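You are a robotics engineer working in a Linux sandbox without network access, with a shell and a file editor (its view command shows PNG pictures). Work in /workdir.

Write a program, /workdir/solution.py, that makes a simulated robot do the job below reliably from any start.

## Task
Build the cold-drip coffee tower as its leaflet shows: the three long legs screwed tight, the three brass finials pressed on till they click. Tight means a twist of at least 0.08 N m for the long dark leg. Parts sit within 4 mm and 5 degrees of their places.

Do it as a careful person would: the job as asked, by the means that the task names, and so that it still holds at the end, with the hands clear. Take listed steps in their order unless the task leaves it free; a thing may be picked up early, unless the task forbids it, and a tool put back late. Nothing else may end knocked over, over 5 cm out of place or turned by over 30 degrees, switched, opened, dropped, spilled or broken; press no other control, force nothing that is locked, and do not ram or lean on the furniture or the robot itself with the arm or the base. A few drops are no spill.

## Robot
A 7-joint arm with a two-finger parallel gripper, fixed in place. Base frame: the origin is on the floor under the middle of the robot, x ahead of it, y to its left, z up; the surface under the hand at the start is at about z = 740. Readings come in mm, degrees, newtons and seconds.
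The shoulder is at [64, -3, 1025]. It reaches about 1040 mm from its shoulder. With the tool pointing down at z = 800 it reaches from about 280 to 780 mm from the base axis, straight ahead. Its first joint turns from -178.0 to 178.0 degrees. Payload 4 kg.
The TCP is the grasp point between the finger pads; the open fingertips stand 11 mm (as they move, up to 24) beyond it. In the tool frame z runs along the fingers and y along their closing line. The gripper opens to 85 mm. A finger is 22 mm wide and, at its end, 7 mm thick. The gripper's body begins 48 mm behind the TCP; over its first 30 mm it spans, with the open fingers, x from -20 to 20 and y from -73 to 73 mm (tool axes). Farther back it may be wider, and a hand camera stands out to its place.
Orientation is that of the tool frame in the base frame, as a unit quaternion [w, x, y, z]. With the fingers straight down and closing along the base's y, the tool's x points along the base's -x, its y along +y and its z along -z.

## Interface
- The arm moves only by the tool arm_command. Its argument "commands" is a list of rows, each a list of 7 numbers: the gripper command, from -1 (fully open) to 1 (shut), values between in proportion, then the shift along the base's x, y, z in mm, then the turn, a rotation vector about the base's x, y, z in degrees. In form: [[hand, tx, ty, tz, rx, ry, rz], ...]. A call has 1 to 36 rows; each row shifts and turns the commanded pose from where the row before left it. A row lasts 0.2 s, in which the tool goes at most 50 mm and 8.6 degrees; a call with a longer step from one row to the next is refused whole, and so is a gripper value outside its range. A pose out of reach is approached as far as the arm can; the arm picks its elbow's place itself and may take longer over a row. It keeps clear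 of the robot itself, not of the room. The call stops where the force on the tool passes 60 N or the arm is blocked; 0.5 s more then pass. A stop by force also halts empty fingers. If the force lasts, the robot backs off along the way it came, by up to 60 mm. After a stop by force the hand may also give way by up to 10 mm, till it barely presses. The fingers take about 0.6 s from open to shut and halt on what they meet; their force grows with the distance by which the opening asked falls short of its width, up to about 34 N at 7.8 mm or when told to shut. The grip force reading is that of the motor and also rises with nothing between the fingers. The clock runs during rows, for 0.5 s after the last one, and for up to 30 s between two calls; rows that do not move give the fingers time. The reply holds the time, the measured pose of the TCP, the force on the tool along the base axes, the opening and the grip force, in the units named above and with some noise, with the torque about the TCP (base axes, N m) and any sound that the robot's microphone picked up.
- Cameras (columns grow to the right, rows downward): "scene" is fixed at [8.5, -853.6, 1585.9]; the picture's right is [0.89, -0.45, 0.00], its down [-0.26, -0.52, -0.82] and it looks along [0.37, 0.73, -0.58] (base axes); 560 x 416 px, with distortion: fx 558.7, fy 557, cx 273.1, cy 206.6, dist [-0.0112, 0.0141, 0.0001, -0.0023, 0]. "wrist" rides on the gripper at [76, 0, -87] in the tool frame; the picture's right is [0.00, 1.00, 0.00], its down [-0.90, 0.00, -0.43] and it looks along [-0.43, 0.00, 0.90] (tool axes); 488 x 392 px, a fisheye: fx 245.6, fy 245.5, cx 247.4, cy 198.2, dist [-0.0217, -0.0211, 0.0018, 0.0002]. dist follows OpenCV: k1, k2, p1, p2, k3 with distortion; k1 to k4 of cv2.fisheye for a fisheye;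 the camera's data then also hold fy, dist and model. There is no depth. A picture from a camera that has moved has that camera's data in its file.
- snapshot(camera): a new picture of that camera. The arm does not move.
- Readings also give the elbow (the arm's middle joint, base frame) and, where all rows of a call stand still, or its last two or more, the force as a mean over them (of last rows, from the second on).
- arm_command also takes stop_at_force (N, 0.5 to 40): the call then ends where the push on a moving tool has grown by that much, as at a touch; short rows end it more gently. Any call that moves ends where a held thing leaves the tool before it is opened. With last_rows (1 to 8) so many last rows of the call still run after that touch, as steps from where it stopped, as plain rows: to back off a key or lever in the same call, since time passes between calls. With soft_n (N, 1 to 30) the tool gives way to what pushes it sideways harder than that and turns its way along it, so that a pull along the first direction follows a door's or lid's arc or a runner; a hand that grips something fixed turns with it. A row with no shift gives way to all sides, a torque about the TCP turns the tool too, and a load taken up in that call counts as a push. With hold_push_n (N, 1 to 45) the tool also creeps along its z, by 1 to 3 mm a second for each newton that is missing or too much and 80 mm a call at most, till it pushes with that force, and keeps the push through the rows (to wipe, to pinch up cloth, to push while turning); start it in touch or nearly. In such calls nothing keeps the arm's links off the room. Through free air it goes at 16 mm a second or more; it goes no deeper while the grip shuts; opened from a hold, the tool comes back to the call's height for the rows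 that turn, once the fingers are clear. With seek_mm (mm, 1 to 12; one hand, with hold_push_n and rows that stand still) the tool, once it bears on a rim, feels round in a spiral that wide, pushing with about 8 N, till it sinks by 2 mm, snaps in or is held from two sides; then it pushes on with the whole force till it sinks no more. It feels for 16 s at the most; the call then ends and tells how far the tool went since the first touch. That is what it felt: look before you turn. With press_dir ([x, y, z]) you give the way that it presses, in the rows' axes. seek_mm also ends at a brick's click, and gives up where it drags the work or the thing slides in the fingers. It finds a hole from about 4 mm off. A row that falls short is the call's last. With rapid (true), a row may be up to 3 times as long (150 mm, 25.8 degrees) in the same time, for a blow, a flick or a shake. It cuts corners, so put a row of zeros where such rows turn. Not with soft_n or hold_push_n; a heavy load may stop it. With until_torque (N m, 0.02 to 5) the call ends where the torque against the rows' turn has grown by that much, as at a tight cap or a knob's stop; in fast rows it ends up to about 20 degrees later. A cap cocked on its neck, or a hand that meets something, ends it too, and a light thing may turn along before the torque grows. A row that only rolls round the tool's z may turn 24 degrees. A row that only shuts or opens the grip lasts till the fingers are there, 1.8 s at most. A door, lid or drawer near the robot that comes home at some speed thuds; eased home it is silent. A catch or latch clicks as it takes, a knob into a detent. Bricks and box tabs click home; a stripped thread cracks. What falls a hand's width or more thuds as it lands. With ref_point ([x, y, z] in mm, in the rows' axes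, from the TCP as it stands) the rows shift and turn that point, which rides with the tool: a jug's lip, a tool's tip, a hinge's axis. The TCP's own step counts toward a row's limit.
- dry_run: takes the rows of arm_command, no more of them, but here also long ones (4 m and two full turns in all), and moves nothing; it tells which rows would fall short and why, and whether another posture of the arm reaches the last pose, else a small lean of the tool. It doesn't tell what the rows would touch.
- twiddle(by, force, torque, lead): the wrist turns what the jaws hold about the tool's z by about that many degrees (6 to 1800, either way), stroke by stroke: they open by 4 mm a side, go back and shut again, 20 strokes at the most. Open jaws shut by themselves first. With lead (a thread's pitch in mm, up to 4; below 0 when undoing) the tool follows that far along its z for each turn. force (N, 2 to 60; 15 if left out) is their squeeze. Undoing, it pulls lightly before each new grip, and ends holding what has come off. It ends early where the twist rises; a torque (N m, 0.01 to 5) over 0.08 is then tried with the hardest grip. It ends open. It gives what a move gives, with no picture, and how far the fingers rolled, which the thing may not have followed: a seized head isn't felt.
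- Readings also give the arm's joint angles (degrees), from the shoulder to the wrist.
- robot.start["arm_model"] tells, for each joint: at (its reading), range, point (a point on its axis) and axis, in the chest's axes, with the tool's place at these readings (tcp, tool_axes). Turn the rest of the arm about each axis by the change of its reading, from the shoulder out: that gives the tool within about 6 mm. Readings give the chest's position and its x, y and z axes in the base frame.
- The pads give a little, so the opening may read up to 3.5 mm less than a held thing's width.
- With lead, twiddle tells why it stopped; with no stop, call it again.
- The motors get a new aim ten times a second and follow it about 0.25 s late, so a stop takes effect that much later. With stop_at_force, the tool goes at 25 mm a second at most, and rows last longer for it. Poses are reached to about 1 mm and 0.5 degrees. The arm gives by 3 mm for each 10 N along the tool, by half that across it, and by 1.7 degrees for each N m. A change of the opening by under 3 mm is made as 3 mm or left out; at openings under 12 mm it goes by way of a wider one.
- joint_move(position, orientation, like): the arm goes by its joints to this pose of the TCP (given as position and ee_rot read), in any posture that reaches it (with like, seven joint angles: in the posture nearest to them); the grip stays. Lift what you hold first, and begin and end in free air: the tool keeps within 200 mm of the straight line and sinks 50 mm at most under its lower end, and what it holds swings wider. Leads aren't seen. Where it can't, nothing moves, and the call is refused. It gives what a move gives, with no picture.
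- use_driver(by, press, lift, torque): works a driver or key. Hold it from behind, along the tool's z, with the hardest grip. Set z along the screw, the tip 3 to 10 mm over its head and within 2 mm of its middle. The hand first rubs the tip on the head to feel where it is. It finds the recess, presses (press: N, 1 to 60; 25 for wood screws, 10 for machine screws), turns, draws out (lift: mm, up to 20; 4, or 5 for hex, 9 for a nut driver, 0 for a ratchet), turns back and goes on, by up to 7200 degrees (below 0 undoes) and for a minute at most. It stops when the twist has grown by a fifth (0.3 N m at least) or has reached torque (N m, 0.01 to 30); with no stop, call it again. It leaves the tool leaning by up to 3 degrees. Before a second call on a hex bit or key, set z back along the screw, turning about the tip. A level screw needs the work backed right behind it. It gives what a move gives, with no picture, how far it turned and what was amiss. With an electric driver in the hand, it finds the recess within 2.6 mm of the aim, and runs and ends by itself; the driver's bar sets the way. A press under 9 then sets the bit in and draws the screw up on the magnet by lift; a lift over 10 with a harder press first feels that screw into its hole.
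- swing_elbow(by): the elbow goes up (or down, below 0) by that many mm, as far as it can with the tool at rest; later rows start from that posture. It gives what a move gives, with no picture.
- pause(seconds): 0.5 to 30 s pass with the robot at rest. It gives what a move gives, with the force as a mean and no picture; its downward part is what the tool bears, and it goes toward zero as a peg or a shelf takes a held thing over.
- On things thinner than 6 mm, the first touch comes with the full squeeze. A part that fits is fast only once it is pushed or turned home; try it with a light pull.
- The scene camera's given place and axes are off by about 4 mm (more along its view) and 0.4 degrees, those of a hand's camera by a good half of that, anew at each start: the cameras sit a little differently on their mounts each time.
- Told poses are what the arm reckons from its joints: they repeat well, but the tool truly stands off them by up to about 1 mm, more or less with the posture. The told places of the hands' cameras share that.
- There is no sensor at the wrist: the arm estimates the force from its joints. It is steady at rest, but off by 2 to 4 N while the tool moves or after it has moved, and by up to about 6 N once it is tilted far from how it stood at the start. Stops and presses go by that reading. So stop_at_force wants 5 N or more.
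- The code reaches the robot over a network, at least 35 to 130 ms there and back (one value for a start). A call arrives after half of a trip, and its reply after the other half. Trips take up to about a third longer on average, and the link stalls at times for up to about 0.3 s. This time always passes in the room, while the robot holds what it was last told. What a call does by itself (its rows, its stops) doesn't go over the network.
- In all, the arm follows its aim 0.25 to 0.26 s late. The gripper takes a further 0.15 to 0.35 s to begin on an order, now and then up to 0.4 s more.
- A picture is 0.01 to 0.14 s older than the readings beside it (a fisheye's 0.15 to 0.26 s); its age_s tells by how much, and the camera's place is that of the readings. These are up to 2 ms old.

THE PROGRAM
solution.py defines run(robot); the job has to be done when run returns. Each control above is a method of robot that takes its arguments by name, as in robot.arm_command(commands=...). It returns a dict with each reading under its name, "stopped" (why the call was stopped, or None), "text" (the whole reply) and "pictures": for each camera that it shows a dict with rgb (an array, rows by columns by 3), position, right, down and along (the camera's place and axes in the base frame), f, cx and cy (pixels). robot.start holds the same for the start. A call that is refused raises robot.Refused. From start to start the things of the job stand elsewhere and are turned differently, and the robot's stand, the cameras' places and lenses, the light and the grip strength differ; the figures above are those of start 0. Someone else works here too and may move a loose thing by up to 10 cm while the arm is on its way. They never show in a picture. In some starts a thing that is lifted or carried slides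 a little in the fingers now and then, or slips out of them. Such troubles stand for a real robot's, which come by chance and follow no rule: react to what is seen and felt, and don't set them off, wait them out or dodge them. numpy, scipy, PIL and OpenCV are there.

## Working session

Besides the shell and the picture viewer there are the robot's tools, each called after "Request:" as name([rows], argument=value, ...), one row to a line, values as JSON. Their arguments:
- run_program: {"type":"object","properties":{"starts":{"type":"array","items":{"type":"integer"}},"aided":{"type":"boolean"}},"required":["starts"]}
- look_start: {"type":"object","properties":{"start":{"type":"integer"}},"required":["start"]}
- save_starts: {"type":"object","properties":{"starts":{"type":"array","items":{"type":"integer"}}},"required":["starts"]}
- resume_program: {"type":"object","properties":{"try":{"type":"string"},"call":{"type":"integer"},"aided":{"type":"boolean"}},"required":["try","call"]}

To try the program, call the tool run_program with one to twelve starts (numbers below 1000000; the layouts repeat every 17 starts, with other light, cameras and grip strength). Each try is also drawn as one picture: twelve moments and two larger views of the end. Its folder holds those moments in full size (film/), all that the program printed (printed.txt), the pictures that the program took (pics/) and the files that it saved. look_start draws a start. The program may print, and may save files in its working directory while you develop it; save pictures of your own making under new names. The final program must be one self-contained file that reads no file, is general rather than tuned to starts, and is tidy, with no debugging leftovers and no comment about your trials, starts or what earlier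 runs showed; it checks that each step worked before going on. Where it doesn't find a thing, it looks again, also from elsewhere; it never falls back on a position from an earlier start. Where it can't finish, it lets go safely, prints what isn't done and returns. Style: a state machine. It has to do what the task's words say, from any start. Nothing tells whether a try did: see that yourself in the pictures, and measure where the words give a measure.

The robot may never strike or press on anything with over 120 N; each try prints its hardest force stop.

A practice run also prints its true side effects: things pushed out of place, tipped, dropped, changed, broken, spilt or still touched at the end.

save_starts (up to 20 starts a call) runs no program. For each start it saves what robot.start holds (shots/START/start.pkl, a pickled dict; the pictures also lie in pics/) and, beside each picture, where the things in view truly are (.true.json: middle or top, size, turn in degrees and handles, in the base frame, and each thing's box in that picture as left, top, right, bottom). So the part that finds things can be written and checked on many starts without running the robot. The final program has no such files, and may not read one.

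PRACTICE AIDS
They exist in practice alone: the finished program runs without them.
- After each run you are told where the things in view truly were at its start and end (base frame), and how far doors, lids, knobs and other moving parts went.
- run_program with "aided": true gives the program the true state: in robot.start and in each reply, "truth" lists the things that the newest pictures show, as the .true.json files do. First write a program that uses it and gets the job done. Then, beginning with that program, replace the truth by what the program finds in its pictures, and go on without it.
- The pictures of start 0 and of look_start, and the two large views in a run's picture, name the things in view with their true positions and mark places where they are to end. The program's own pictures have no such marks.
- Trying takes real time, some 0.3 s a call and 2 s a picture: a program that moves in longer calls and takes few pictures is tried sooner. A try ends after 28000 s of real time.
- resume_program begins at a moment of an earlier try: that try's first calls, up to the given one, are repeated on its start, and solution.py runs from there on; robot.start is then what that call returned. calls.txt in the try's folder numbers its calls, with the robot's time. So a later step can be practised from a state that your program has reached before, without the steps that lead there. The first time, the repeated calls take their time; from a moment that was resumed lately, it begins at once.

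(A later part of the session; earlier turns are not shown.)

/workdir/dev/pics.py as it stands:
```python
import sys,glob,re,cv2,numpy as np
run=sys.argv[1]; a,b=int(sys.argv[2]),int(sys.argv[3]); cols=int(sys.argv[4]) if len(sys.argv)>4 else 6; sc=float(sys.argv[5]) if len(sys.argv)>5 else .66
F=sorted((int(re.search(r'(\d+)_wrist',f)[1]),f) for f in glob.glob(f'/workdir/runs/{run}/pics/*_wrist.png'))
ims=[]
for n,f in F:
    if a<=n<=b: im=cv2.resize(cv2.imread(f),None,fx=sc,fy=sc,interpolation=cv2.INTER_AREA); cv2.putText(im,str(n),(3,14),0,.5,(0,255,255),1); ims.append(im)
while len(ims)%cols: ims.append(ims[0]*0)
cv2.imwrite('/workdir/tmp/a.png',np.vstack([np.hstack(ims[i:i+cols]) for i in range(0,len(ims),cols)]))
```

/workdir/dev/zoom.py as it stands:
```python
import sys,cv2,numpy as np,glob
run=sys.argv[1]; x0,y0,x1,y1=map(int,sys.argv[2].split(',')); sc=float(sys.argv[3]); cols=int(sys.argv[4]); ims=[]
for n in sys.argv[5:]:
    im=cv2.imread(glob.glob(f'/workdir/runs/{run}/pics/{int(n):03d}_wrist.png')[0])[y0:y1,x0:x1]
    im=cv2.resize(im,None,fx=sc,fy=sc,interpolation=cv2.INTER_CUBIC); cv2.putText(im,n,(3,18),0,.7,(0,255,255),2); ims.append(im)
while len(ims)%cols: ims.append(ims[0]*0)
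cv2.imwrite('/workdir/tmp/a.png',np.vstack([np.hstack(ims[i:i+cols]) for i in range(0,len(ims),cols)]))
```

```bash
cd /workdir; cat src/e_scene.py
```

```text
# ---------------------------------------------------------------- the tower, and what is where

@dataclass
class Step:
    """A part, its place in the base's frame, how deep it goes into its seat, and the step whose part seats it."""
    kind: Kind
    place: tuple
    entry: float
    host: int = None


STEPS = [
    *(Step(LEG, (*stud, 23), 12) for stud in STUDS),
    Step(BEAKER, (0, 0, 23), 8),
    Step(RED_LID, (0, 0, 92), 6, 3),
    Step(PLATE, (0, 0, 138), 26),
    Step(CYLINDER, (0, 0, 126), 20, 5),
    Step(FILTER, (0, 0, 130), 54, 6),
    *(Step(POST, (*stud, 146), 18, k) for k, stud in enumerate(STUDS)),
    Step(PLATE, (0, 0, 231), 19),
    *(Step(FINIAL, (*stud, 239.5), 11, 8 + k) for k, stud in enumerate(STUDS)),
    Step(TANK, (0, 0, 223), 16, 11),
    Step(BLUE_LID, (0, 0, 297), 6, 15),
    Step(VALVE, (0, 0, 224.5), 88, 16),
]


def overlap(part, things):
    """The share of a part's skin that would lie well inside the table or inside the things."""
    skin = part.skin
    inside = skin[:, 2] < TABLE - 3
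    for thing in things:
        for solid in thing.kind.solids:
            inside |= solid.hides(thing.pose.inverse()(skin), 3)
    return inside.mean()


class Scene:
    """The base, the parts built onto it, those still loose, and the other things on the table."""

    def __init__(self):
        self.base, self.built, self.loose, self.others = None, [], [], []
        self.table, self.bare, self.ghosts, self.barred = None, None, [], []
        self.first_views, self.first_table, self.counted = [], None, []
        self.upset = {}  # the kinds of which a part has got away, each with where it was last known to be

    @property
    def tower(self):
        return [self.base, *self.built] if self.base else []

    @property
    def step(self):
        return STEPS[len(self.built)]

    @property
    def host(self):
        return None if self.step.host is None else self.built[self.step.host]

    def things(self, but=()):
        return [thing for thing in self.tower + self.loose + self.others if thing not in but]

    def seat(self):
        """Where the next part belongs."""
        pose = self.base.pose @ Pose(self.step.place)
        if not self.host:
            return pose
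        return pose.moved((self.host.pose.p - pose.p) * (1, 1, 0) * (0.5 if self.host.kind is PLATE else 1))

    def in_seat(self, part):
        return part.kind is self.step.kind and np.linalg.norm(part.pose.p - self.seat().p) < 10

    def lacks(self, kind):
        """How many parts of that kind are neither built in nor known."""
        return sum(step.kind is kind for step in STEPS) - sum(thing.kind is kind for thing in self.things())

    def twins(self, part):
        return [thing for thing in self.things(but=[part]) if thing.kind is part.kind]

    def wants(self, part):
        """Whether a part of that kind is lacking, and this one is not known already."""
        return self.lacks(part.kind) > 0 and part.apart_from(self.twins(part))

    def fit(self, views, group, spread, searches=(9, 5, 3, 2), pivot=None, others=None):
        """Fits the outlines of a group of things, with a wide search and with a narrow one, and keeps the better."""
        last, others = group[-1], others or self.things(but=group)
        if last.kind in SEATED and self.in_seat(last):
            group = [replace(last, shown_by=SEATED[last.kind])]
        spread = np.multiply(spread, (1, 1, 1, 1, 1, len(group) > 1 or last.kind.turns > 0 or 45 < last.pose.tilt < 135))
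        return max((match(views, group, others, pivot or standing(*last.middle), spread, way)
                    for way in (searches, (3, 2, 2))), key=lambda result: result.met)

    def refine(self, views, thing, spread=(8, 8, 0, 0, 0, 4), searches=(9, 5, 3, 2), share=0.5):
        """Moves a thing to where the views show it; tells whether they show that share of its outline."""
        result = self.fit(views, [thing], spread, searches)
        if result.reaches(share):
            thing.pose = result.change @ thing.pose
        return result.reaches(share)

    def follow_tower(self, views, searches=(9, 5, 3, 2)):
        """Moves the tower to where the views show its upper parts; tells whether they do."""
        level = max(thing.pose.p[2] for thing in self.tower) - 100
        upper = [thing for thing in self.tower if thing.pose.p[2] + thing.kind.height > level]
        result = self.fit(views, upper, (8, 8, 0, 0, 0, 4), searches)
        if result.reaches():
            for thing in self.tower:
                thing.pose = result.change @ thing.pose
        return result.reaches()

    def find_tower(self, views):
        """Searches the views for the tower, by its top plate or else by its base."""
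        top = [thing for thing in self.tower if thing.kind in (BASE, PLATE)][-1]
        likeness, pose = Chart(views, top.pose.p, 260, 3.0).find(top.kind, z=top.pose.p[2])[0]
        if likeness < 0.3:
            return False
        change = pose @ top.pose.inverse()
        for thing in self.tower:
            thing.pose = change @ thing.pose
        return self.follow_tower(views, (14, 9, 5, 3, 2))

    def room(self, xy, but=()):
        """How far places on the table lie from all known things."""
        return np.min([thing.beside(xy) for thing in self.things(but)], axis=0)

    def was_clear(self, xy, kind):
        """Which places were bare table at the start, or white worktop, on which only a white part would not show."""
        green, seen = self.first_table.layer("table", TABLE)
        white = self.first_table.layer("white", TABLE)[0] * (kind is not FILTER)
        cells = (xy - self.first_table.xy[0, 0]) / self.first_table.cell
        return sample(cv2.blur(seen - green - white, (7, 7)), cells[..., ::-1]) < 0.25

    def vacant(self, xy, kind, holders):
        """Which places within reach a part of that kind may have got to, and have not been searched in vain."""
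        vacant = (self.room(xy, but=holders) > 4) & (np.linalg.norm(xy - SHOULDER[:2], axis=-1) < 950)
        if kind in self.counted:
            vacant &= self.was_clear(xy, kind) | np.any([holder.beside(xy) < 16 for holder in holders], axis=0)
        for ghost in self.ghosts:
            vacant &= (ghost.kind is not kind) | (np.linalg.norm(xy - ghost.mark[:2], axis=-1) > 16)
        return vacant

    def nearest_views(self, views, thing, within=np.inf):
        distances = {view: np.linalg.norm(view.camera.p - thing.middle) for view in views if view.shows([thing.middle])[0]}
        return [view for view in sorted(distances, key=distances.get)[:3] if distances[view] < within]

    def find_others(self, views):
        """Charts the table, and finds the rack, the stand and the leaflet on it."""
        self.table = Chart(views, self.base.pose.p, 600, 4.0)
        facing = self.base.pose.yaw + np.arange(-30, 31, 3)
        for kind, yaws in ((RACK, None), (STAND, None), (LEAFLET, facing)):
            likeness, pose = self.table.find(kind, yaws=yaws)[0]
            if likeness > 0.4:
                self.others = [thing for thing in self.others if thing.kind is not kind] + [Thing(kind, pose)]
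                self.refine(self.nearest_views(views, self.others[-1]), self.others[-1], share=0.38)

    def note_rest(self):
        """Notes the frame on which the two plates lie side by side."""
        ends = [thing.pose((*PLATE_SLAB.centre, 0)) for thing in self.loose if thing.kind is PLATE]
        if len(ends) == 2 and abs(np.linalg.norm(ends[1] - ends[0]) - 170) < 15:
            self.others.append(Thing(REST, standing(*np.mean(ends, 0)[:2], TABLE, bearing(ends[1] - ends[0]))))

    def note_start(self, views):
        """Notes how the table looks without the parts, and of which kinds all have been found."""
        self.first_views = [view.without(self.loose) for view in views]
        self.first_table = Chart(self.first_views, self.base.pose.p, 600, 4.0)
        self.counted = [kind for kind in PAINT if not self.lacks(kind)]

    def lose(self, part):
        self.loose = [thing for thing in self.loose if thing is not part]
        self.upset[part.kind] = part.middle

    def rule_out(self, part):
        """Notes that a closer look has not shown the part where it was thought to be."""
        self.lose(part)
        self.ghosts.append(part)

    def take_stock(self, views):
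        """Forgets the loose things that the views show to be gone, and searches them for those that are lacking."""
        for thing in self.loose:
            result = self.fit(self.nearest_views(views, thing, 560), [thing], (4, 4, 0, 0, 0, 2))
            if result.shown >= 25 and not result.reaches(0.38):
                self.lose(thing)
        for kind in self.upset:
            for _ in range(self.lacks(kind)):
                self.find_fallen(views, kind)
        self.find_missing(views)

    def find_missing(self, views):
        """Searches the views for upright parts that are neither built in nor known."""
        views = [view.without(thing for thing in self.built if thing.kind in (PLATE, LEG, POST)) for view in views]
        fine, coarse = (Chart(views, self.base.pose.p, 560, cell) for cell in (2.0, 4.0))
        for kind in (PLATE, LEG, POST, VALVE, RED_LID, BLUE_LID, CYLINDER, FILTER, BEAKER, TANK, FINIAL):
            wanted = self.lacks(kind)
            if wanted <= 0:
                continue
            chart = coarse if kind is PLATE else fine
            holders = [thing for thing in self.others if thing.kind is HOLDERS.get(kind)]
            for likeness, pose in chart.find(kind, wanted + 2, allowed=self.vacant(chart.xy, kind, holders)):
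                thing = Thing(kind, pose)
                if (likeness > 0.3 and self.refine(self.nearest_views(views, thing), thing, searches=(6, 4, 2), share=0.38)
                        and self.wants(thing) and self.room(thing.middle, but=holders) > 4):
                    self.loose.append(thing)

    def boards(self):
        """The flat things that a part can fall onto, each with the height of its top."""
        return {thing: thing.pose.p[2] + BOARDS[thing.kind] for thing in self.things()
                if thing.kind in BOARDS and thing.pose.tilt < 5 and (thing.kind is not BLUE_LID or thing in self.built)}

    def identify(self, views, part):
        """Finds which way up a part is that may have fallen; tells how well the views agree with that, up to 1."""
        kind, boards, twins = part.kind, self.boards(), self.twins(part)
        if not views:
            return 0.0
        mark, size = part.mark, max(kind.height, kind.reach)
        chart = Chart([view.without(twin for twin in twins if kind is not PLATE) for view in views], mark, size + 40, 1.5)
        levels = {TABLE} | {top for board, top in boards.items() if board is not part and board.beside(mark) < 0.7 * size}
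        at_rest, crowded = (0, *TILTS[kind]), self.room(mark, but=[part]) < size + 5
        propped = PROPPED if crowded and kind is not PLATE else ()
        nearby = np.linalg.norm(chart.xy - mark[:2], axis=-1) < 25
        guesses = []
        for tilt, level in product((*at_rest, *propped), levels):
            poses = attitudes(kind, tilt, level, 5 if tilt in at_rest else 9)
            for sector in np.array_split(poses, min(len(poses), 8)):
                likeness, pose = chart.find_fallen(kind, sector, allowed=nearby)[0]
                guesses.append((likeness * (1 if tilt in at_rest else 0.85), pose, tilt in at_rest))
        guesses.sort(key=lambda guess: -guess[0])
        results, others = [], self.things(but=[part])
        flat = (1.0, (4, 4, 0, 0, 0, 8), (9, 5, 3, 2))
        free = (0.85, (8, 8, 12, 12, 12, 8), (26, 18, 12, 7, 4, 2)) if kind is PLATE else (0.85, (4, 4, 4, 5, 5, 8), flat[2])
        for likeness, pose, rests in guesses[:32]:
            trial = Thing(kind, pose, kind.outlines + ENDS.get(kind, []))
            if likeness >= 0.6 * guesses[0][0]:
                for weight, spread, searches in [flat] * rests + [free] * int(crowded or kind is PLATE):
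                    result = self.fit(views, [trial], spread, searches, others=others)
                    trial.pose = result.change @ trial.pose
                    fitting = result.closeness / (result.shown + 10) / (1 + 10 * overlap(trial, others))
                    results.append((weight * np.sqrt(likeness) * fitting * trial.apart_from(twins), trial.pose))
        score, part.pose = max(results, key=lambda result: result[0])
        part.straighten()
        return score

    def on_table(self, xy):
        """Which places lie within the table's outline."""
        bare = cv2.erode(np.uint8(self.table.layer("table", TABLE)[0] > 0.7), np.ones((7, 7)))
        return Delaunay(self.table.xy[bare > 0][::7]).find_simplex(xy) >= 0

    def find_fallen(self, views, kind):
        """Searches the views for a part that has got away, among what was not there at the start."""
        boards = self.boards()
        known = [thing for thing in self.built + self.loose if thing not in boards] + [b for b in boards if b.kind is REST]
        areas = [(self.base.pose.p, 560, (TABLE, TABLE + 20))]
        areas += [(board.pose.p, 120, (top,)) for board, top in boards.items() if top > TABLE + 40]
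        guesses = []
        for centre, reach, levels in areas:
            masked = [view.without(thing for thing in known if thing.skin[:, 2].max() > levels[0]) for view in views]
            chart, earlier = (Chart(some, centre, reach, 3.0) for some in (masked, self.first_views))
            poses = [pose for tilt, level in product((0, *TILTS[kind]), levels) for pose in attitudes(kind, tilt, level, 7.5)]
            holders = self.built + [board for board in boards if board.kind is not kind]
            expected = 1 / (1 + (np.linalg.norm(chart.xy - self.upset[kind][:2], axis=-1) / 350) ** 2)
            guesses += chart.find_fallen(kind, poses, 3, expected * self.vacant(chart.xy, kind, holders), earlier)
        guesses = [guess for guess in sorted(guesses, key=lambda guess: -guess[0])[:3] if guess[0] > 0.1]
        parts = [Thing(kind, pose) for _, pose in guesses]
        scores = [self.identify(self.nearest_views(views, part), part) * np.sqrt(likeness) * self.wants(part)
                  for part, (likeness, _) in zip(parts, guesses)]
        if max(scores, default=0) > 0.2:
            self.loose.append(parts[np.argmax(scores)])

    def note_bare_table(self):
        """Notes where the table is bare, or will be once the small parts are taken off it."""
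        covered = [thing.beside(self.table.xy) < 14 for thing in self.loose if thing.kind is not PLATE]
        self.bare = np.max([self.table.layer("table", TABLE)[0], *covered], axis=0)

    def has_room(self, part, pose):
        """Whether the part would lie on bare table in that pose, clear of all other things."""
        there = Thing(part.kind, pose)
        return self.room(there.skin, but=[part]).min() > 15 and self.bare[there.beside(self.table.xy) < 20].mean() > 0.9

    def free_spots(self, part):
        """Bare places on the table that are well within reach, the best first."""
        xy, reach = self.table.xy, part.kind.reach
        room, distance = self.room(xy, but=[part]) - reach, np.linalg.norm(xy - SHOULDER[:2], axis=-1)
        bare, wider = (cv2.blur(self.bare, (size, size)) for size in (int(reach / 2 + 15), 55))
        cost = (np.linalg.norm(xy - part.middle[:2], axis=-1) / 10 + np.maximum(80 - room, 0) + 60 * (1 - wider)
                + np.abs(distance - distance.clip(350 if part.upright else 540, 600)) + 1000 * ((bare < 0.9) | (room < 20)))
        for _ in range(10):
            if cost.min() < 1000:
                spot = xy[np.unravel_index(cost.argmin(), cost.shape)]
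                cost = cost + 1000 * (np.linalg.norm(xy - spot, axis=-1) < 60)
                yield standing(*spot, TABLE)
```

```bash
cd /workdir; cat src/f_plan.py; cat dev/t60.py; cat dev/hook.py; cat dev/build.sh
```

```text
# ---------------------------------------------------------------- choosing a grip

ALL_ROUND = tuple(range(0, 360, 15))
LEANS = (0, 8, -8, 15, -15, 22, -22, 30, -30, 38, -38, 45, -45, 53, -53, 60)
HEADROOM, SLIDE, ASKEW = 35.0, 18.0, 13.0
TOPPLING = 72.0  # a lid let go at this tilt falls right side up


@dataclass
class Grip:
    """A way to hold a thing at some tilt: its point between the pads, and how far under that the fingertips go."""
    middle: tuple
    depth: float
    width: float
    play: float = 18.0
    yaws: tuple = ALL_ROUND
    cost: float = 0.0
    tilt: float = 0.0
    aside: float = 0.0
    roll: float = 0.0

    def tool(self, yaw, lean):
        """The tool's pose in the thing's frame, with the pads' lowest corner at that depth and their width centred."""
        axes, a, side = pointing_down(yaw, lean), np.radians(abs(lean)) + 1e-9, 1 if lean >= 0 else -1
        behind = self.depth * np.tan(a)
        ahead = min(self.depth / np.tan(a), 22 / np.cos(a) - behind)
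        corner = -self.depth * UP + heading(yaw) * (self.aside - side * (ahead - behind) / 2)
        level = tipped(-self.tilt).moved(self.middle) @ Pose((0, 0, 0), turn([self.roll, 0, 0]))
        return level @ Pose(corner - axes @ (-11 * side, 0, fingertips(self.width)), axes)


def along(heights, depth, width, play=18.0, cost=0.0):
    """Grips at these heights on a part's axis, the favourite first."""
    return [Grip((0, 0, z), depth, width, play, cost=cost + 0.7 * k) for k, z in enumerate(heights)]


GRIPS = {
    LEG: along([98], 19, 18, 20), POST: along([68], 19, 18, 20), BEAKER: along([64], 12, 57.5), TANK: along([69], 12, 60),
    CYLINDER: along([45], 15, 46), RED_LID: along([12], 4.5, 57.5), BLUE_LID: along([12], 4.5, 60),
    FILTER: along([63], 6, 13, 20), VALVE: along([98], 7, 18, 20),
    FINIAL: along([9], 6.4, 19, 16) + [Grip((0, 0, 9), 5.8, 19, 12, cost=9, aside=aside) for aside in (-6, 0, 6)],
    PLATE: [Grip((0, y, 4), depth, 52, 14, (yaw,), cost) for y in (-48.2, 48.2) for yaw in (0, 180)
            for depth, cost in ((8, 0.0), (3, 4.0))] + [Grip((-35.6, 0, 5), 4.3, 28, 12, (yaw,), 3.0) for yaw in (90, 270)],
}
LYING_GRIPS = {
    LEG: along([80, 55, 100, 25], 7.5, 18, 14), POST: along([55, 70, 35, 18], 7.5, 18, 14), BEAKER: along([48, 30], 12, 57.5),
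    TANK: along([52, 34], 12, 60), CYLINDER: along([46], 10, 46), FINIAL: along([12], 7.5, 18.5, 14),
    FILTER: along([63], 5, 13, 14) + along([36, 22], 8, 3, 20, cost=9),
    VALVE: along([96], 7.5, 18, 14) + along([70, 50], 4.5, 5, 18, cost=9) + along([32, 18], 7, 5, 18, cost=9),
}
INVERTED_GRIPS = {
    LEG: along([17], 19, 18, 20), POST: along([17], 19, 18, 20),
    BEAKER: along([20], 12, 57.5), TANK: along([26], 12, 60), CYLINDER: along([9], 8, 46), FINIAL: along([7], 7, 18.5, 14),
    RED_LID: along([10.5], 3.5, 57.5), BLUE_LID: along([10.5], 3.5, 60), VALVE: [Grip((0, 0, 65), 6, 5, aside=-8)],
}


def grips_for(part):
    tilt = part.pose.tilt
    if part.upright:
        return GRIPS[part.kind]
    table, yaws = (LYING_GRIPS, (0,)) if tilt < 135 else (INVERTED_GRIPS, ALL_ROUND)
    sides = (0, 180, 90, 270) if part.kind is FINIAL and tilt < 135 else (0, 180)
    grips = [replace(grip, tilt=tilt, yaws=np.add(yaws, side)) for grip in table.get(part.kind, ()) for side in sides]
    shallow = [replace(grip, depth=grip.depth - 2.3, cost=grip.cost + 3)
               for grip in grips if grip.width > 10 and part.pose(grip.middle)[2] > TABLE + 15]
    rolled = [replace(grip, roll=roll, depth=grip.depth - 4.5, play=grip.play - 4, cost=grip.cost + 6)
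              for grip in grips for roll in (12, -12) if tilt < 135 and grip.width > 15]
    return grips + shallow + rolled


@dataclass
class Plan:
    """The grip, the tool's pose in the part's frame, and the part's pose in the frame of the place that it goes to."""
    grip: Grip
    tool: Pose
    rest: Pose
    way_out: np.ndarray = None


def barred(scene, tool):
    """A cost for a way down on which the fingers have met something before."""
    return 100.0 * any(np.linalg.norm(tool.p - other.p) < 30 and np.linalg.norm(turn_vector(tool.R @ other.R.T)) < 25
                       for other in scene.barred)


def clutter(scene, part, grip, tool):
    """A cost for a way down where the table beside a plate was not seen to be bare."""
    if part.kind is not PLATE:
        return 0.0
    outward = unit(part.pose.R @ np.multiply(grip.middle, (1, 1, 0)))
    spot = tool((0, 0, fingertips(grip.width))) + outward * (grip.width / 2 + grip.play / 2 + 6)
    near = np.linalg.norm(scene.table.xy - spot[:2], axis=-1) < 8
    return 6.0 * (scene.table.layer("table", TABLE + 4)[0][near].sum() < 0.25 * near.sum())


def hover(part, grip):
    """The way from the grip up to where the fingers are over the part."""
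    return (part.skin[:, 2].max() - part.pose(grip.middle)[2] + grip.depth + 15) * UP


def laden(part, hold, opening):
    """Points on the hand and on the part in it, also where the part would be after sliding in the fingers."""
    skin = skin_of(part.kind.solids)
    return np.vstack([skin_of(hand_solids(opening)), hold(skin), hold(skin - SLIDE * UP)])


def pick_costs(part, grip, lean, things):
    tools = [grip.tool(yaw, lean) for yaw in grip.yaws]
    points = tools[0].inverse()(skin_of(part.kind.solids, 4.0))
    if not part.upright and any(solid.hides(points).any() for solid in hand_solids(grip.width + 3)):
        return np.full(len(tools), 100.0)
    return pose_costs([part.pose @ tool for tool in tools], skin_of(hand_solids(grip.width + grip.play)), things,
                      hover(part, grip)[2] + 5)


def can_be_gripped(part, things, leans=LEANS, limit=100):
    return any(pick_costs(part, grip, lean, things).min() < limit for lean in leans for grip in grips_for(part))


def boxed_in(scene, part):
    """Whether the tower, as it will stand when the part's turn comes, keeps the hand off the part."""
    before = STEPS[:max(k for k, step in enumerate(STEPS) if step.kind is part.kind)]
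    tower = [scene.base] + [Thing(step.kind, scene.base.pose @ Pose(step.place)) for step in before]
    return not can_be_gripped(part, tower + scene.others, LEANS[:9], 9)


def way_out(scene, part, plan):
    """The level shift that takes a part out from under the tower's plates, before it can be lifted; None if there is none."""
    skin, things = part.skin, scene.things(but=[part])
    roofs = [thing for thing in scene.built if thing.kind is PLATE and thing.pose.p[2] > skin[:, 2].min() + 40]
    if scene.in_seat(part) or all(roof.beside(skin).min() > 2 for roof in roofs):
        return np.zeros(3)
    ways, hand = list(heading(np.array(ALL_ROUND))), skin_of(hand_solids(plan.grip.width))
    for length in range(10, 180, 10):
        poses = [part.pose.moved(length * way + 8 * UP) for way in ways]
        costs = pose_costs([pose @ plan.tool for pose in poses], hand, things) if ways else []
        ways = [way for way, pose, cost in zip(ways, poses, costs)
                if cost < 100 and overlap(Thing(part.kind, pose), things) <= overlap(part, things)]
        for way in ways:
            if all(roof.beside(skin + length * way).min() > 14 for roof in roofs):
                return length * way
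    return None


def make_plan(scene, part, place, rests, entry=0.0):
    """The best way to take a part to a place, in one of the poses `rests`; None if there is none."""
    everything = scene.things(but=[part])
    things = [thing for thing in everything if not (entry and thing is scene.host and thing.kind in (BEAKER, TANK))]
    nearby = [thing for thing in things if np.linalg.norm((thing.middle - part.middle)[:2]) < 180]
    options = []
    for lean, grip in product(LEANS, grips_for(part)):
        if options and min(option[0] for option in options) < abs(lean) / 8 + grip.cost:
            continue
        tools = [grip.tool(yaw, lean) for yaw in grip.yaws]
        ends = [rest @ tools[0] for rest in rests]
        slant = max(abs(lean), 180 - ends[0].tilt)
        if slant > 63:
            continue
        picks = pick_costs(part, grip, lean, things if np.linalg.norm(part.pose.p - place.p) < 10 else everything)
        if picks.min() >= 100:
            continue
        places = pose_costs([place @ end for end in ends], skin_of(hand_solids(grip.width + 10)), things,
                            HEADROOM + max(entry, part.kind.height - grip.middle[2]))
        for tool, pick in zip(tools, picks):
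            cost = pick + places.min() + grip.cost + slant / 8
            cost += clutter(scene, part, grip, part.pose @ tool) + barred(scene, part.pose @ tool)
            if cost < 100:
                cost += 3 * blocked(part.middle[None], (part.pose @ tool)(CAMERA) + hover(part, grip), nearby)[0]
                options.append((cost, Plan(grip, tool, ends[places.argmin()] @ tool.inverse())))
    for _, plan in sorted(options, key=lambda option: option[0])[:12]:
        above = (place @ plan.rest @ plan.tool).moved((entry + HEADROOM) * UP)
        plan.way_out, body = way_out(scene, part, plan), laden(part, plan.tool.inverse(), plan.grip.width)
        if plan.way_out is not None and route(part.pose.moved(plan.way_out) @ plan.tool, above, body, everything, CARRYING):
            return plan
    return None


def plan_to_seat(scene, part):
    """A part that is picked up lying is held askew, and so let go a little over its seat."""
    rests = [standing(0, 0, 0, spin) for spin in ((0,) if part.kind.turns else ALL_ROUND)]
    return make_plan(scene, part, scene.seat().moved(0 if part.upright else ASKEW * UP), rests, scene.step.entry)


def can_be_stood_up(part, things):
    """Whether the hand can come at a lying part from its top end, with the camera uppermost."""
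    return pick_costs(part, replace(grips_for(part)[0], yaws=(180,)), 45, things).min() < 4


def plan_to_table(scene, part):
    """A free spot and a plan that put the part down upright, or else so that it can be turned up next."""
    kind, things = part.kind, scene.things(but=[part])
    if not can_be_gripped(part, things):
        return None, None
    lying = TILTS[kind][0] if kind in LYING_GRIPS else TOPPLING
    tilts = [0] if part.upright else [0, lying] if part.pose.tilt < 135 else [lying, 180]
    for tilt, spot in product([tilt for tilt in tilts if tilt or kind is not VALVE], scene.free_spots(part)):
        rests = [kind.resting(tilt, yaw) for yaw in ALL_ROUND]
        if tilt in TILTS[kind]:
            rests = [rest for rest in rests
                     if scene.has_room(part, spot @ rest) and can_be_stood_up(Thing(kind, spot @ rest), things)]
        elif boxed_in(scene, Thing(kind, spot)):
            continue
        plan = make_plan(scene, part, spot.moved((8 if 0 < tilt < 180 else 4) * UP), rests) if rests else None
        if plan:
            return spot, plan
    return None, None


def push_starts(scene, part, way):
    """Poses from which the shut fingers can push the part that way, the best first."""
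    skin, hand = part.skin, skin_of(hand_solids(0))
    in_line = skin[np.abs((skin - part.middle) @ heading(way + 90)) < 11]
    behind = part.middle + (((in_line - part.middle) @ heading(way)).min() - 17) * heading(way)
    heights = np.arange(in_line[:, 2].min() + 2, in_line[:, 2].max() - 4, 7)[:4]
    starts, costs = [], []
    for (level, z), yaw, lean in product(enumerate(heights), range(0, 360, 30), (0, 15, 30, 45, 60)):
        tool = Pose((*behind[:2], 0), pointing_down(yaw, lean)) @ Pose((0, 0, -fingertips(0)))
        starts.append(tool.moved((z - tool(hand)[:, 2].min()) * UP))
        costs.append(level + lean / 8 + barred(scene, starts[-1]))
    costs = costs + pose_costs(starts, hand, scene.things(), 40) if starts else []
    return [starts[k] for k in np.argsort(costs)[:16] if costs[k] < 60]


def is_freed(scene, part, there):
    """Whether the part could be taken up after a push to `there`."""
    after = copy(scene)
    after.loose = [there if thing is part else thing for thing in scene.loose]
    return plan_to_table(after, there)[1] is not None


def plan_push(scene, part):
    """Where the shut fingers start, and the stroke that pushes the part to where it can be gripped, or else lies freest."""
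    things, hand = scene.things(but=[part]), skin_of(hand_solids(0))
    starts = {way: push_starts(scene, part, way) for way in ALL_ROUND}
    best, most_room, trials = None, scene.room(part.skin, but=[part]).mean() + 6, 0
    for length, way in product(range(10, 170, 10), ALL_ROUND):
        if not starts[way]:
            continue
        there, shift = Thing(part.kind, part.pose.moved(length * heading(way))), (length + 8) * heading(way)
        costs = pose_costs([start.moved(shift) for start in starts[way]], hand, things)
        free = (overlap(Thing(part.kind, there.pose.moved(UP)), things) <= overlap(part, things) + 0.01
                and scene.on_table(there.skin[:, :2] + 25 * heading(way)[:2]).all())
        starts[way] = [start for start, cost in zip(starts[way], costs) if free and cost < 60]
        if starts[way] and length >= 30 and trials < 8 and can_be_gripped(there, things, (0, 22, -22, 45, -45), 6):
            trials += 1
            if is_freed(scene, part, there):
                return starts[way][0], shift
        room = scene.room(there.skin, but=[part]).mean()
        if starts[way] and room > most_room:
            best, most_room = (starts[way][0], shift), room
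    return best
from lab import *
import json
def from_pic(run,n,mount=np.zeros(6),opening=17.5):
    d=json.load(open(f'/workdir/runs/{run}/pics/{n}_wrist.json')); d['rgb']=np.ascontiguousarray(cv2.imread(f'/workdir/runs/{run}/pics/{n}_wrist.png')[...,::-1])
    v=View(d,np.array([140,170,155.])); v.mount(mount); v.n=n; v.run=run
    C=np.array([[0,1,0],[-.902,0,-.431],[-.431,0,.902]]).T
    R=v.told.R@C.T; U,_,W=np.linalg.svd(R); R=U@W; v.tool=Pose(v.told.p-R@CAMERA,R); v.opening=opening; v.hide(v.tool,hand_solids(opening)); return v
def find_swing(view, pin, pivot):
    swings, sways = np.arange(-24, 24.1, 0.25), np.arange(-3, 3.1, 0.5)
    turns = [turn([sway, swing, 0]) for sway, swing in product(sways, swings)]
    tips = pivot(np.array(turns) @ pivot.inverse()(pin.pose.p)).reshape(len(sways), len(swings), 3)
    view = copy(view); view.open=view.open.copy(); view.hide(pin.pose, pin.kind.solids[1:])
    left, middle, right = (sample(view.hue.astype(np.float32), view.project(tips + aside * pivot.R[:, 1])) for aside in (-5, 0, 5))
    shaft = np.minimum(*(np.linalg.norm(middle - side, axis=-1) for side in (left, right)))
    seen = sample(view.open, view.project(tips))
    return swings,sways,shaft,seen
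if __name__=='__main__':
    L=[from_pic('030_start18',n) for n in (1593,1619)]
    for run in '020_start12 020_start13 020_start14 019_start2 029_start5 020_start15 020_start16 020_start3 019_start10 019_start11 019_start6'.split():
        L+=list(load(run,lambda n,step,state,part: step==17 and state in('carry',)).values())[-1:]
    import pickle; pickle.dump(L,open('/workdir/tmp/pins.pkl','wb'))


# ======== development only
import pickle, time, traceback, builtins
_log=open('log.txt','w')
def dbg(*a):
    builtins.print(*a,file=_log,flush=True)
def print(*a):
    dbg('>>',*a)
np.set_printoptions(precision=1,suppress=True,linewidth=200)
class Rec:
    def __init__(s,r): s.r=r; s.start=r.start; s.Refused=r.Refused; s.n=0; s.f=open('rec.pkl','wb'); s.truth={}; s.keep(r.start,'start',{})
    def keep(s,o,name,k):
        pickle.dump((name,k,{a:b for a,b in o.items()}),s.f); s.f.flush()
        if o.get('truth'): s.truth=o['truth']
    def __getattr__(s,name):
        def call(**k):
            o=getattr(s.r,name)(**k); s.n+=1; s.keep(o,name,k)
            if name!='snapshot' and (o.get('stopped') or o.get('heard') or 'hold_push_n' in k or name=='twiddle'):
                ex=[l for l in o['text'].split('\n') if l.split(':')[0] not in ('t','position','ee_rot','wrist_force','ft_torque','opening','finger_force','joint angles','elbow','chest position','chest axes') and not l.startswith('joints allow')]
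                dbg(f'    #{s.n}',name,{a:b for a,b in k.items() if a not in('commands','press_dir')},o['position'],'F',o['wrist_force'],'o',o['opening'],str(ex).replace('the force on the tool changed by as much as was asked','touch').split('; the commanded pose')[0][:200], np.round(o['joint angles']) if name=='twiddle' else '')
            return o
        return call
TN={'long leg':'long dark leg','short post':'short black post','filter disc':'stalked filter disc','blue lid':'blue tank lid'}
def true_of(job,t):
    c=t.pose((0,0,t.kind.height/2)) if t.kind is not PLATE else t.pose((11.7,0,4))
    T=job.robot.truth; T=T['things'] if isinstance(T,dict) and 'things' in T else T
    L=[x for x in T if x['name']==TN.get(t.kind.name,t.kind.name)]
    if not L: return ''
    x=min(L,key=lambda x:np.linalg.norm(x['centre']-c)); return f"true-est {x['centre']-c} z {x['foot_top_z']} tilt {x['tilt']}"
def _state(name):
    f=getattr(Job,name)
    def g(self):
        dbg(f'#{self.robot.n} t={self.arm.reading["t"]:.0f} [{len(self.scene.built)}] {name}',self.part.kind.name if self.part else '',self.arm.pose.p, 'j',np.round(self.arm.reading['joint angles']).astype(int) if name in('carry','seat') else '')
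        r=f(self)
        if name=='check' and self.part: dbg('   ',true_of(self,self.part))
        if name in('calibrate','survey','search'): dbg('    loose',len(self.scene.loose),'missing',[k.name for k in set(s.kind for s in STEPS) if sum(t.kind is k for t in self.scene.things())<sum(s.kind is k for s in STEPS)],[t.kind.name for t in self.scene.others])
        return r
    setattr(Job,name,g)
for _n in [n for n in 'survey calibrate prepare grasp carry seat screw snap_on check recover give_up finish search release probe peck put_down accept make_room push draw_out'.split() if hasattr(Job,n)]: _state(_n)
_match=match; _quiet=[0]
def match(views,things,others,pivot,spread,*a,**k):
    r=_match(views,things,others,pivot,spread,*a,**k); d=pivot.inverse()@r.change@pivot
    if not _quiet[0]: dbg('    match',things[-1].kind.name[:12],len(things),'v',len(views),d.p,turn_vector(d.R),f'{r.met}/{r.shown}',*( [np.array2string(r.mount,precision=2)] if r.mount.any() else []),'->',(r.change@things[-1].pose).p)
    return r
def _hush(f):
    def g(self,*a,**k):
        q=_quiet[0]; _quiet[0]=1
        try: return f(self,*a,**k)
        finally: _quiet[0]=q
    return g
Scene.take_stock=_hush(Scene.take_stock); Scene.find_missing=_hush(Scene.find_missing); Scene.find_others=_hush(Scene.find_others)
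_plan=make_plan
def make_plan(scene,part,seat,*a,**k):
    t=time.time(); r=_plan(scene,part,seat,*a,**k)
    if r: T=part.pose@r.tool; E=seat@r.rest@r.tool; dbg(f'    plan grip {r.grip.middle} yaw {T.yaw:.0f} lean {np.degrees(np.arcsin(T.R[2,0])):.0f} -> {seat.p} tilt {r.rest.tilt:.0f} yaw {E.yaw:.0f} lean {np.degrees(np.arcsin(E.R[2,0])):.0f} {time.time()-t:.1f}s')
    else: dbg('    plan none')
    return r
_ident=Scene.identify
def identify(self,views,part):
    q=_quiet[0]; _quiet[0]=1; t=time.time(); m=part.middle
    try: r=_ident(self,views,part)
    finally: _quiet[0]=q
    dbg(f'    identify {part.kind.name} from {m} score {r:.2f} middle {part.middle} tilt {part.pose.tilt:.0f} heading {bearing(part.pose.R[:,2]):.0f} {time.time()-t:.1f}s',true_of(JOB[0],part) if JOB else '')
    return r
Scene.identify=identify
JOB=[]
def run(robot):
    job=Job(robot if type(robot).__name__=='Replay' else Rec(robot)); t=time.time(); JOB.append(job)
    try: job.run()
    except Exception: dbg(traceback.format_exc()); raise
    import resource; dbg('real',time.time()-t,'calls',job.robot.n,'MB',resource.getrusage(resource.RUSAGE_SELF).ru_maxrss//1000)
_send=Arm.send
def send(self,steps,**o):
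    r=_send(self,steps,**o)
    if len(steps)==2 and steps[0][2]==-2: dbg('      push',self.pose.p[2].round(1),self.force,self.heard)
    return r
Arm.send=send
#!/bin/bash
cd /workdir; cat src/[a-z]_*.py > dev/sol.py
if [ "$1" == final ]; then cp dev/sol.py solution.py; else cat dev/sol.py dev/${1:-hook}.py > solution.py 2>/dev/null; fi
```

```bash
cd /workdir/dev; python zoom.py 034_start27 175,110,315,250 3.4 4 1191 1194 1197 1202 1333 1354 1357 1360; cp ../tmp/a.png ../tmp/b.png; ls ../runs/034_start28/pics | grep wrist.png | sed 's/_.*//' | sort -n | tail -16 | tr '\n' ' '; python pics.py 034_start28 940 1100 5 0.75
```

```text
957 976 979 984 988 1001 1006 1024 1028 1032 1036 1050 1055 1061 1081 1084 
```

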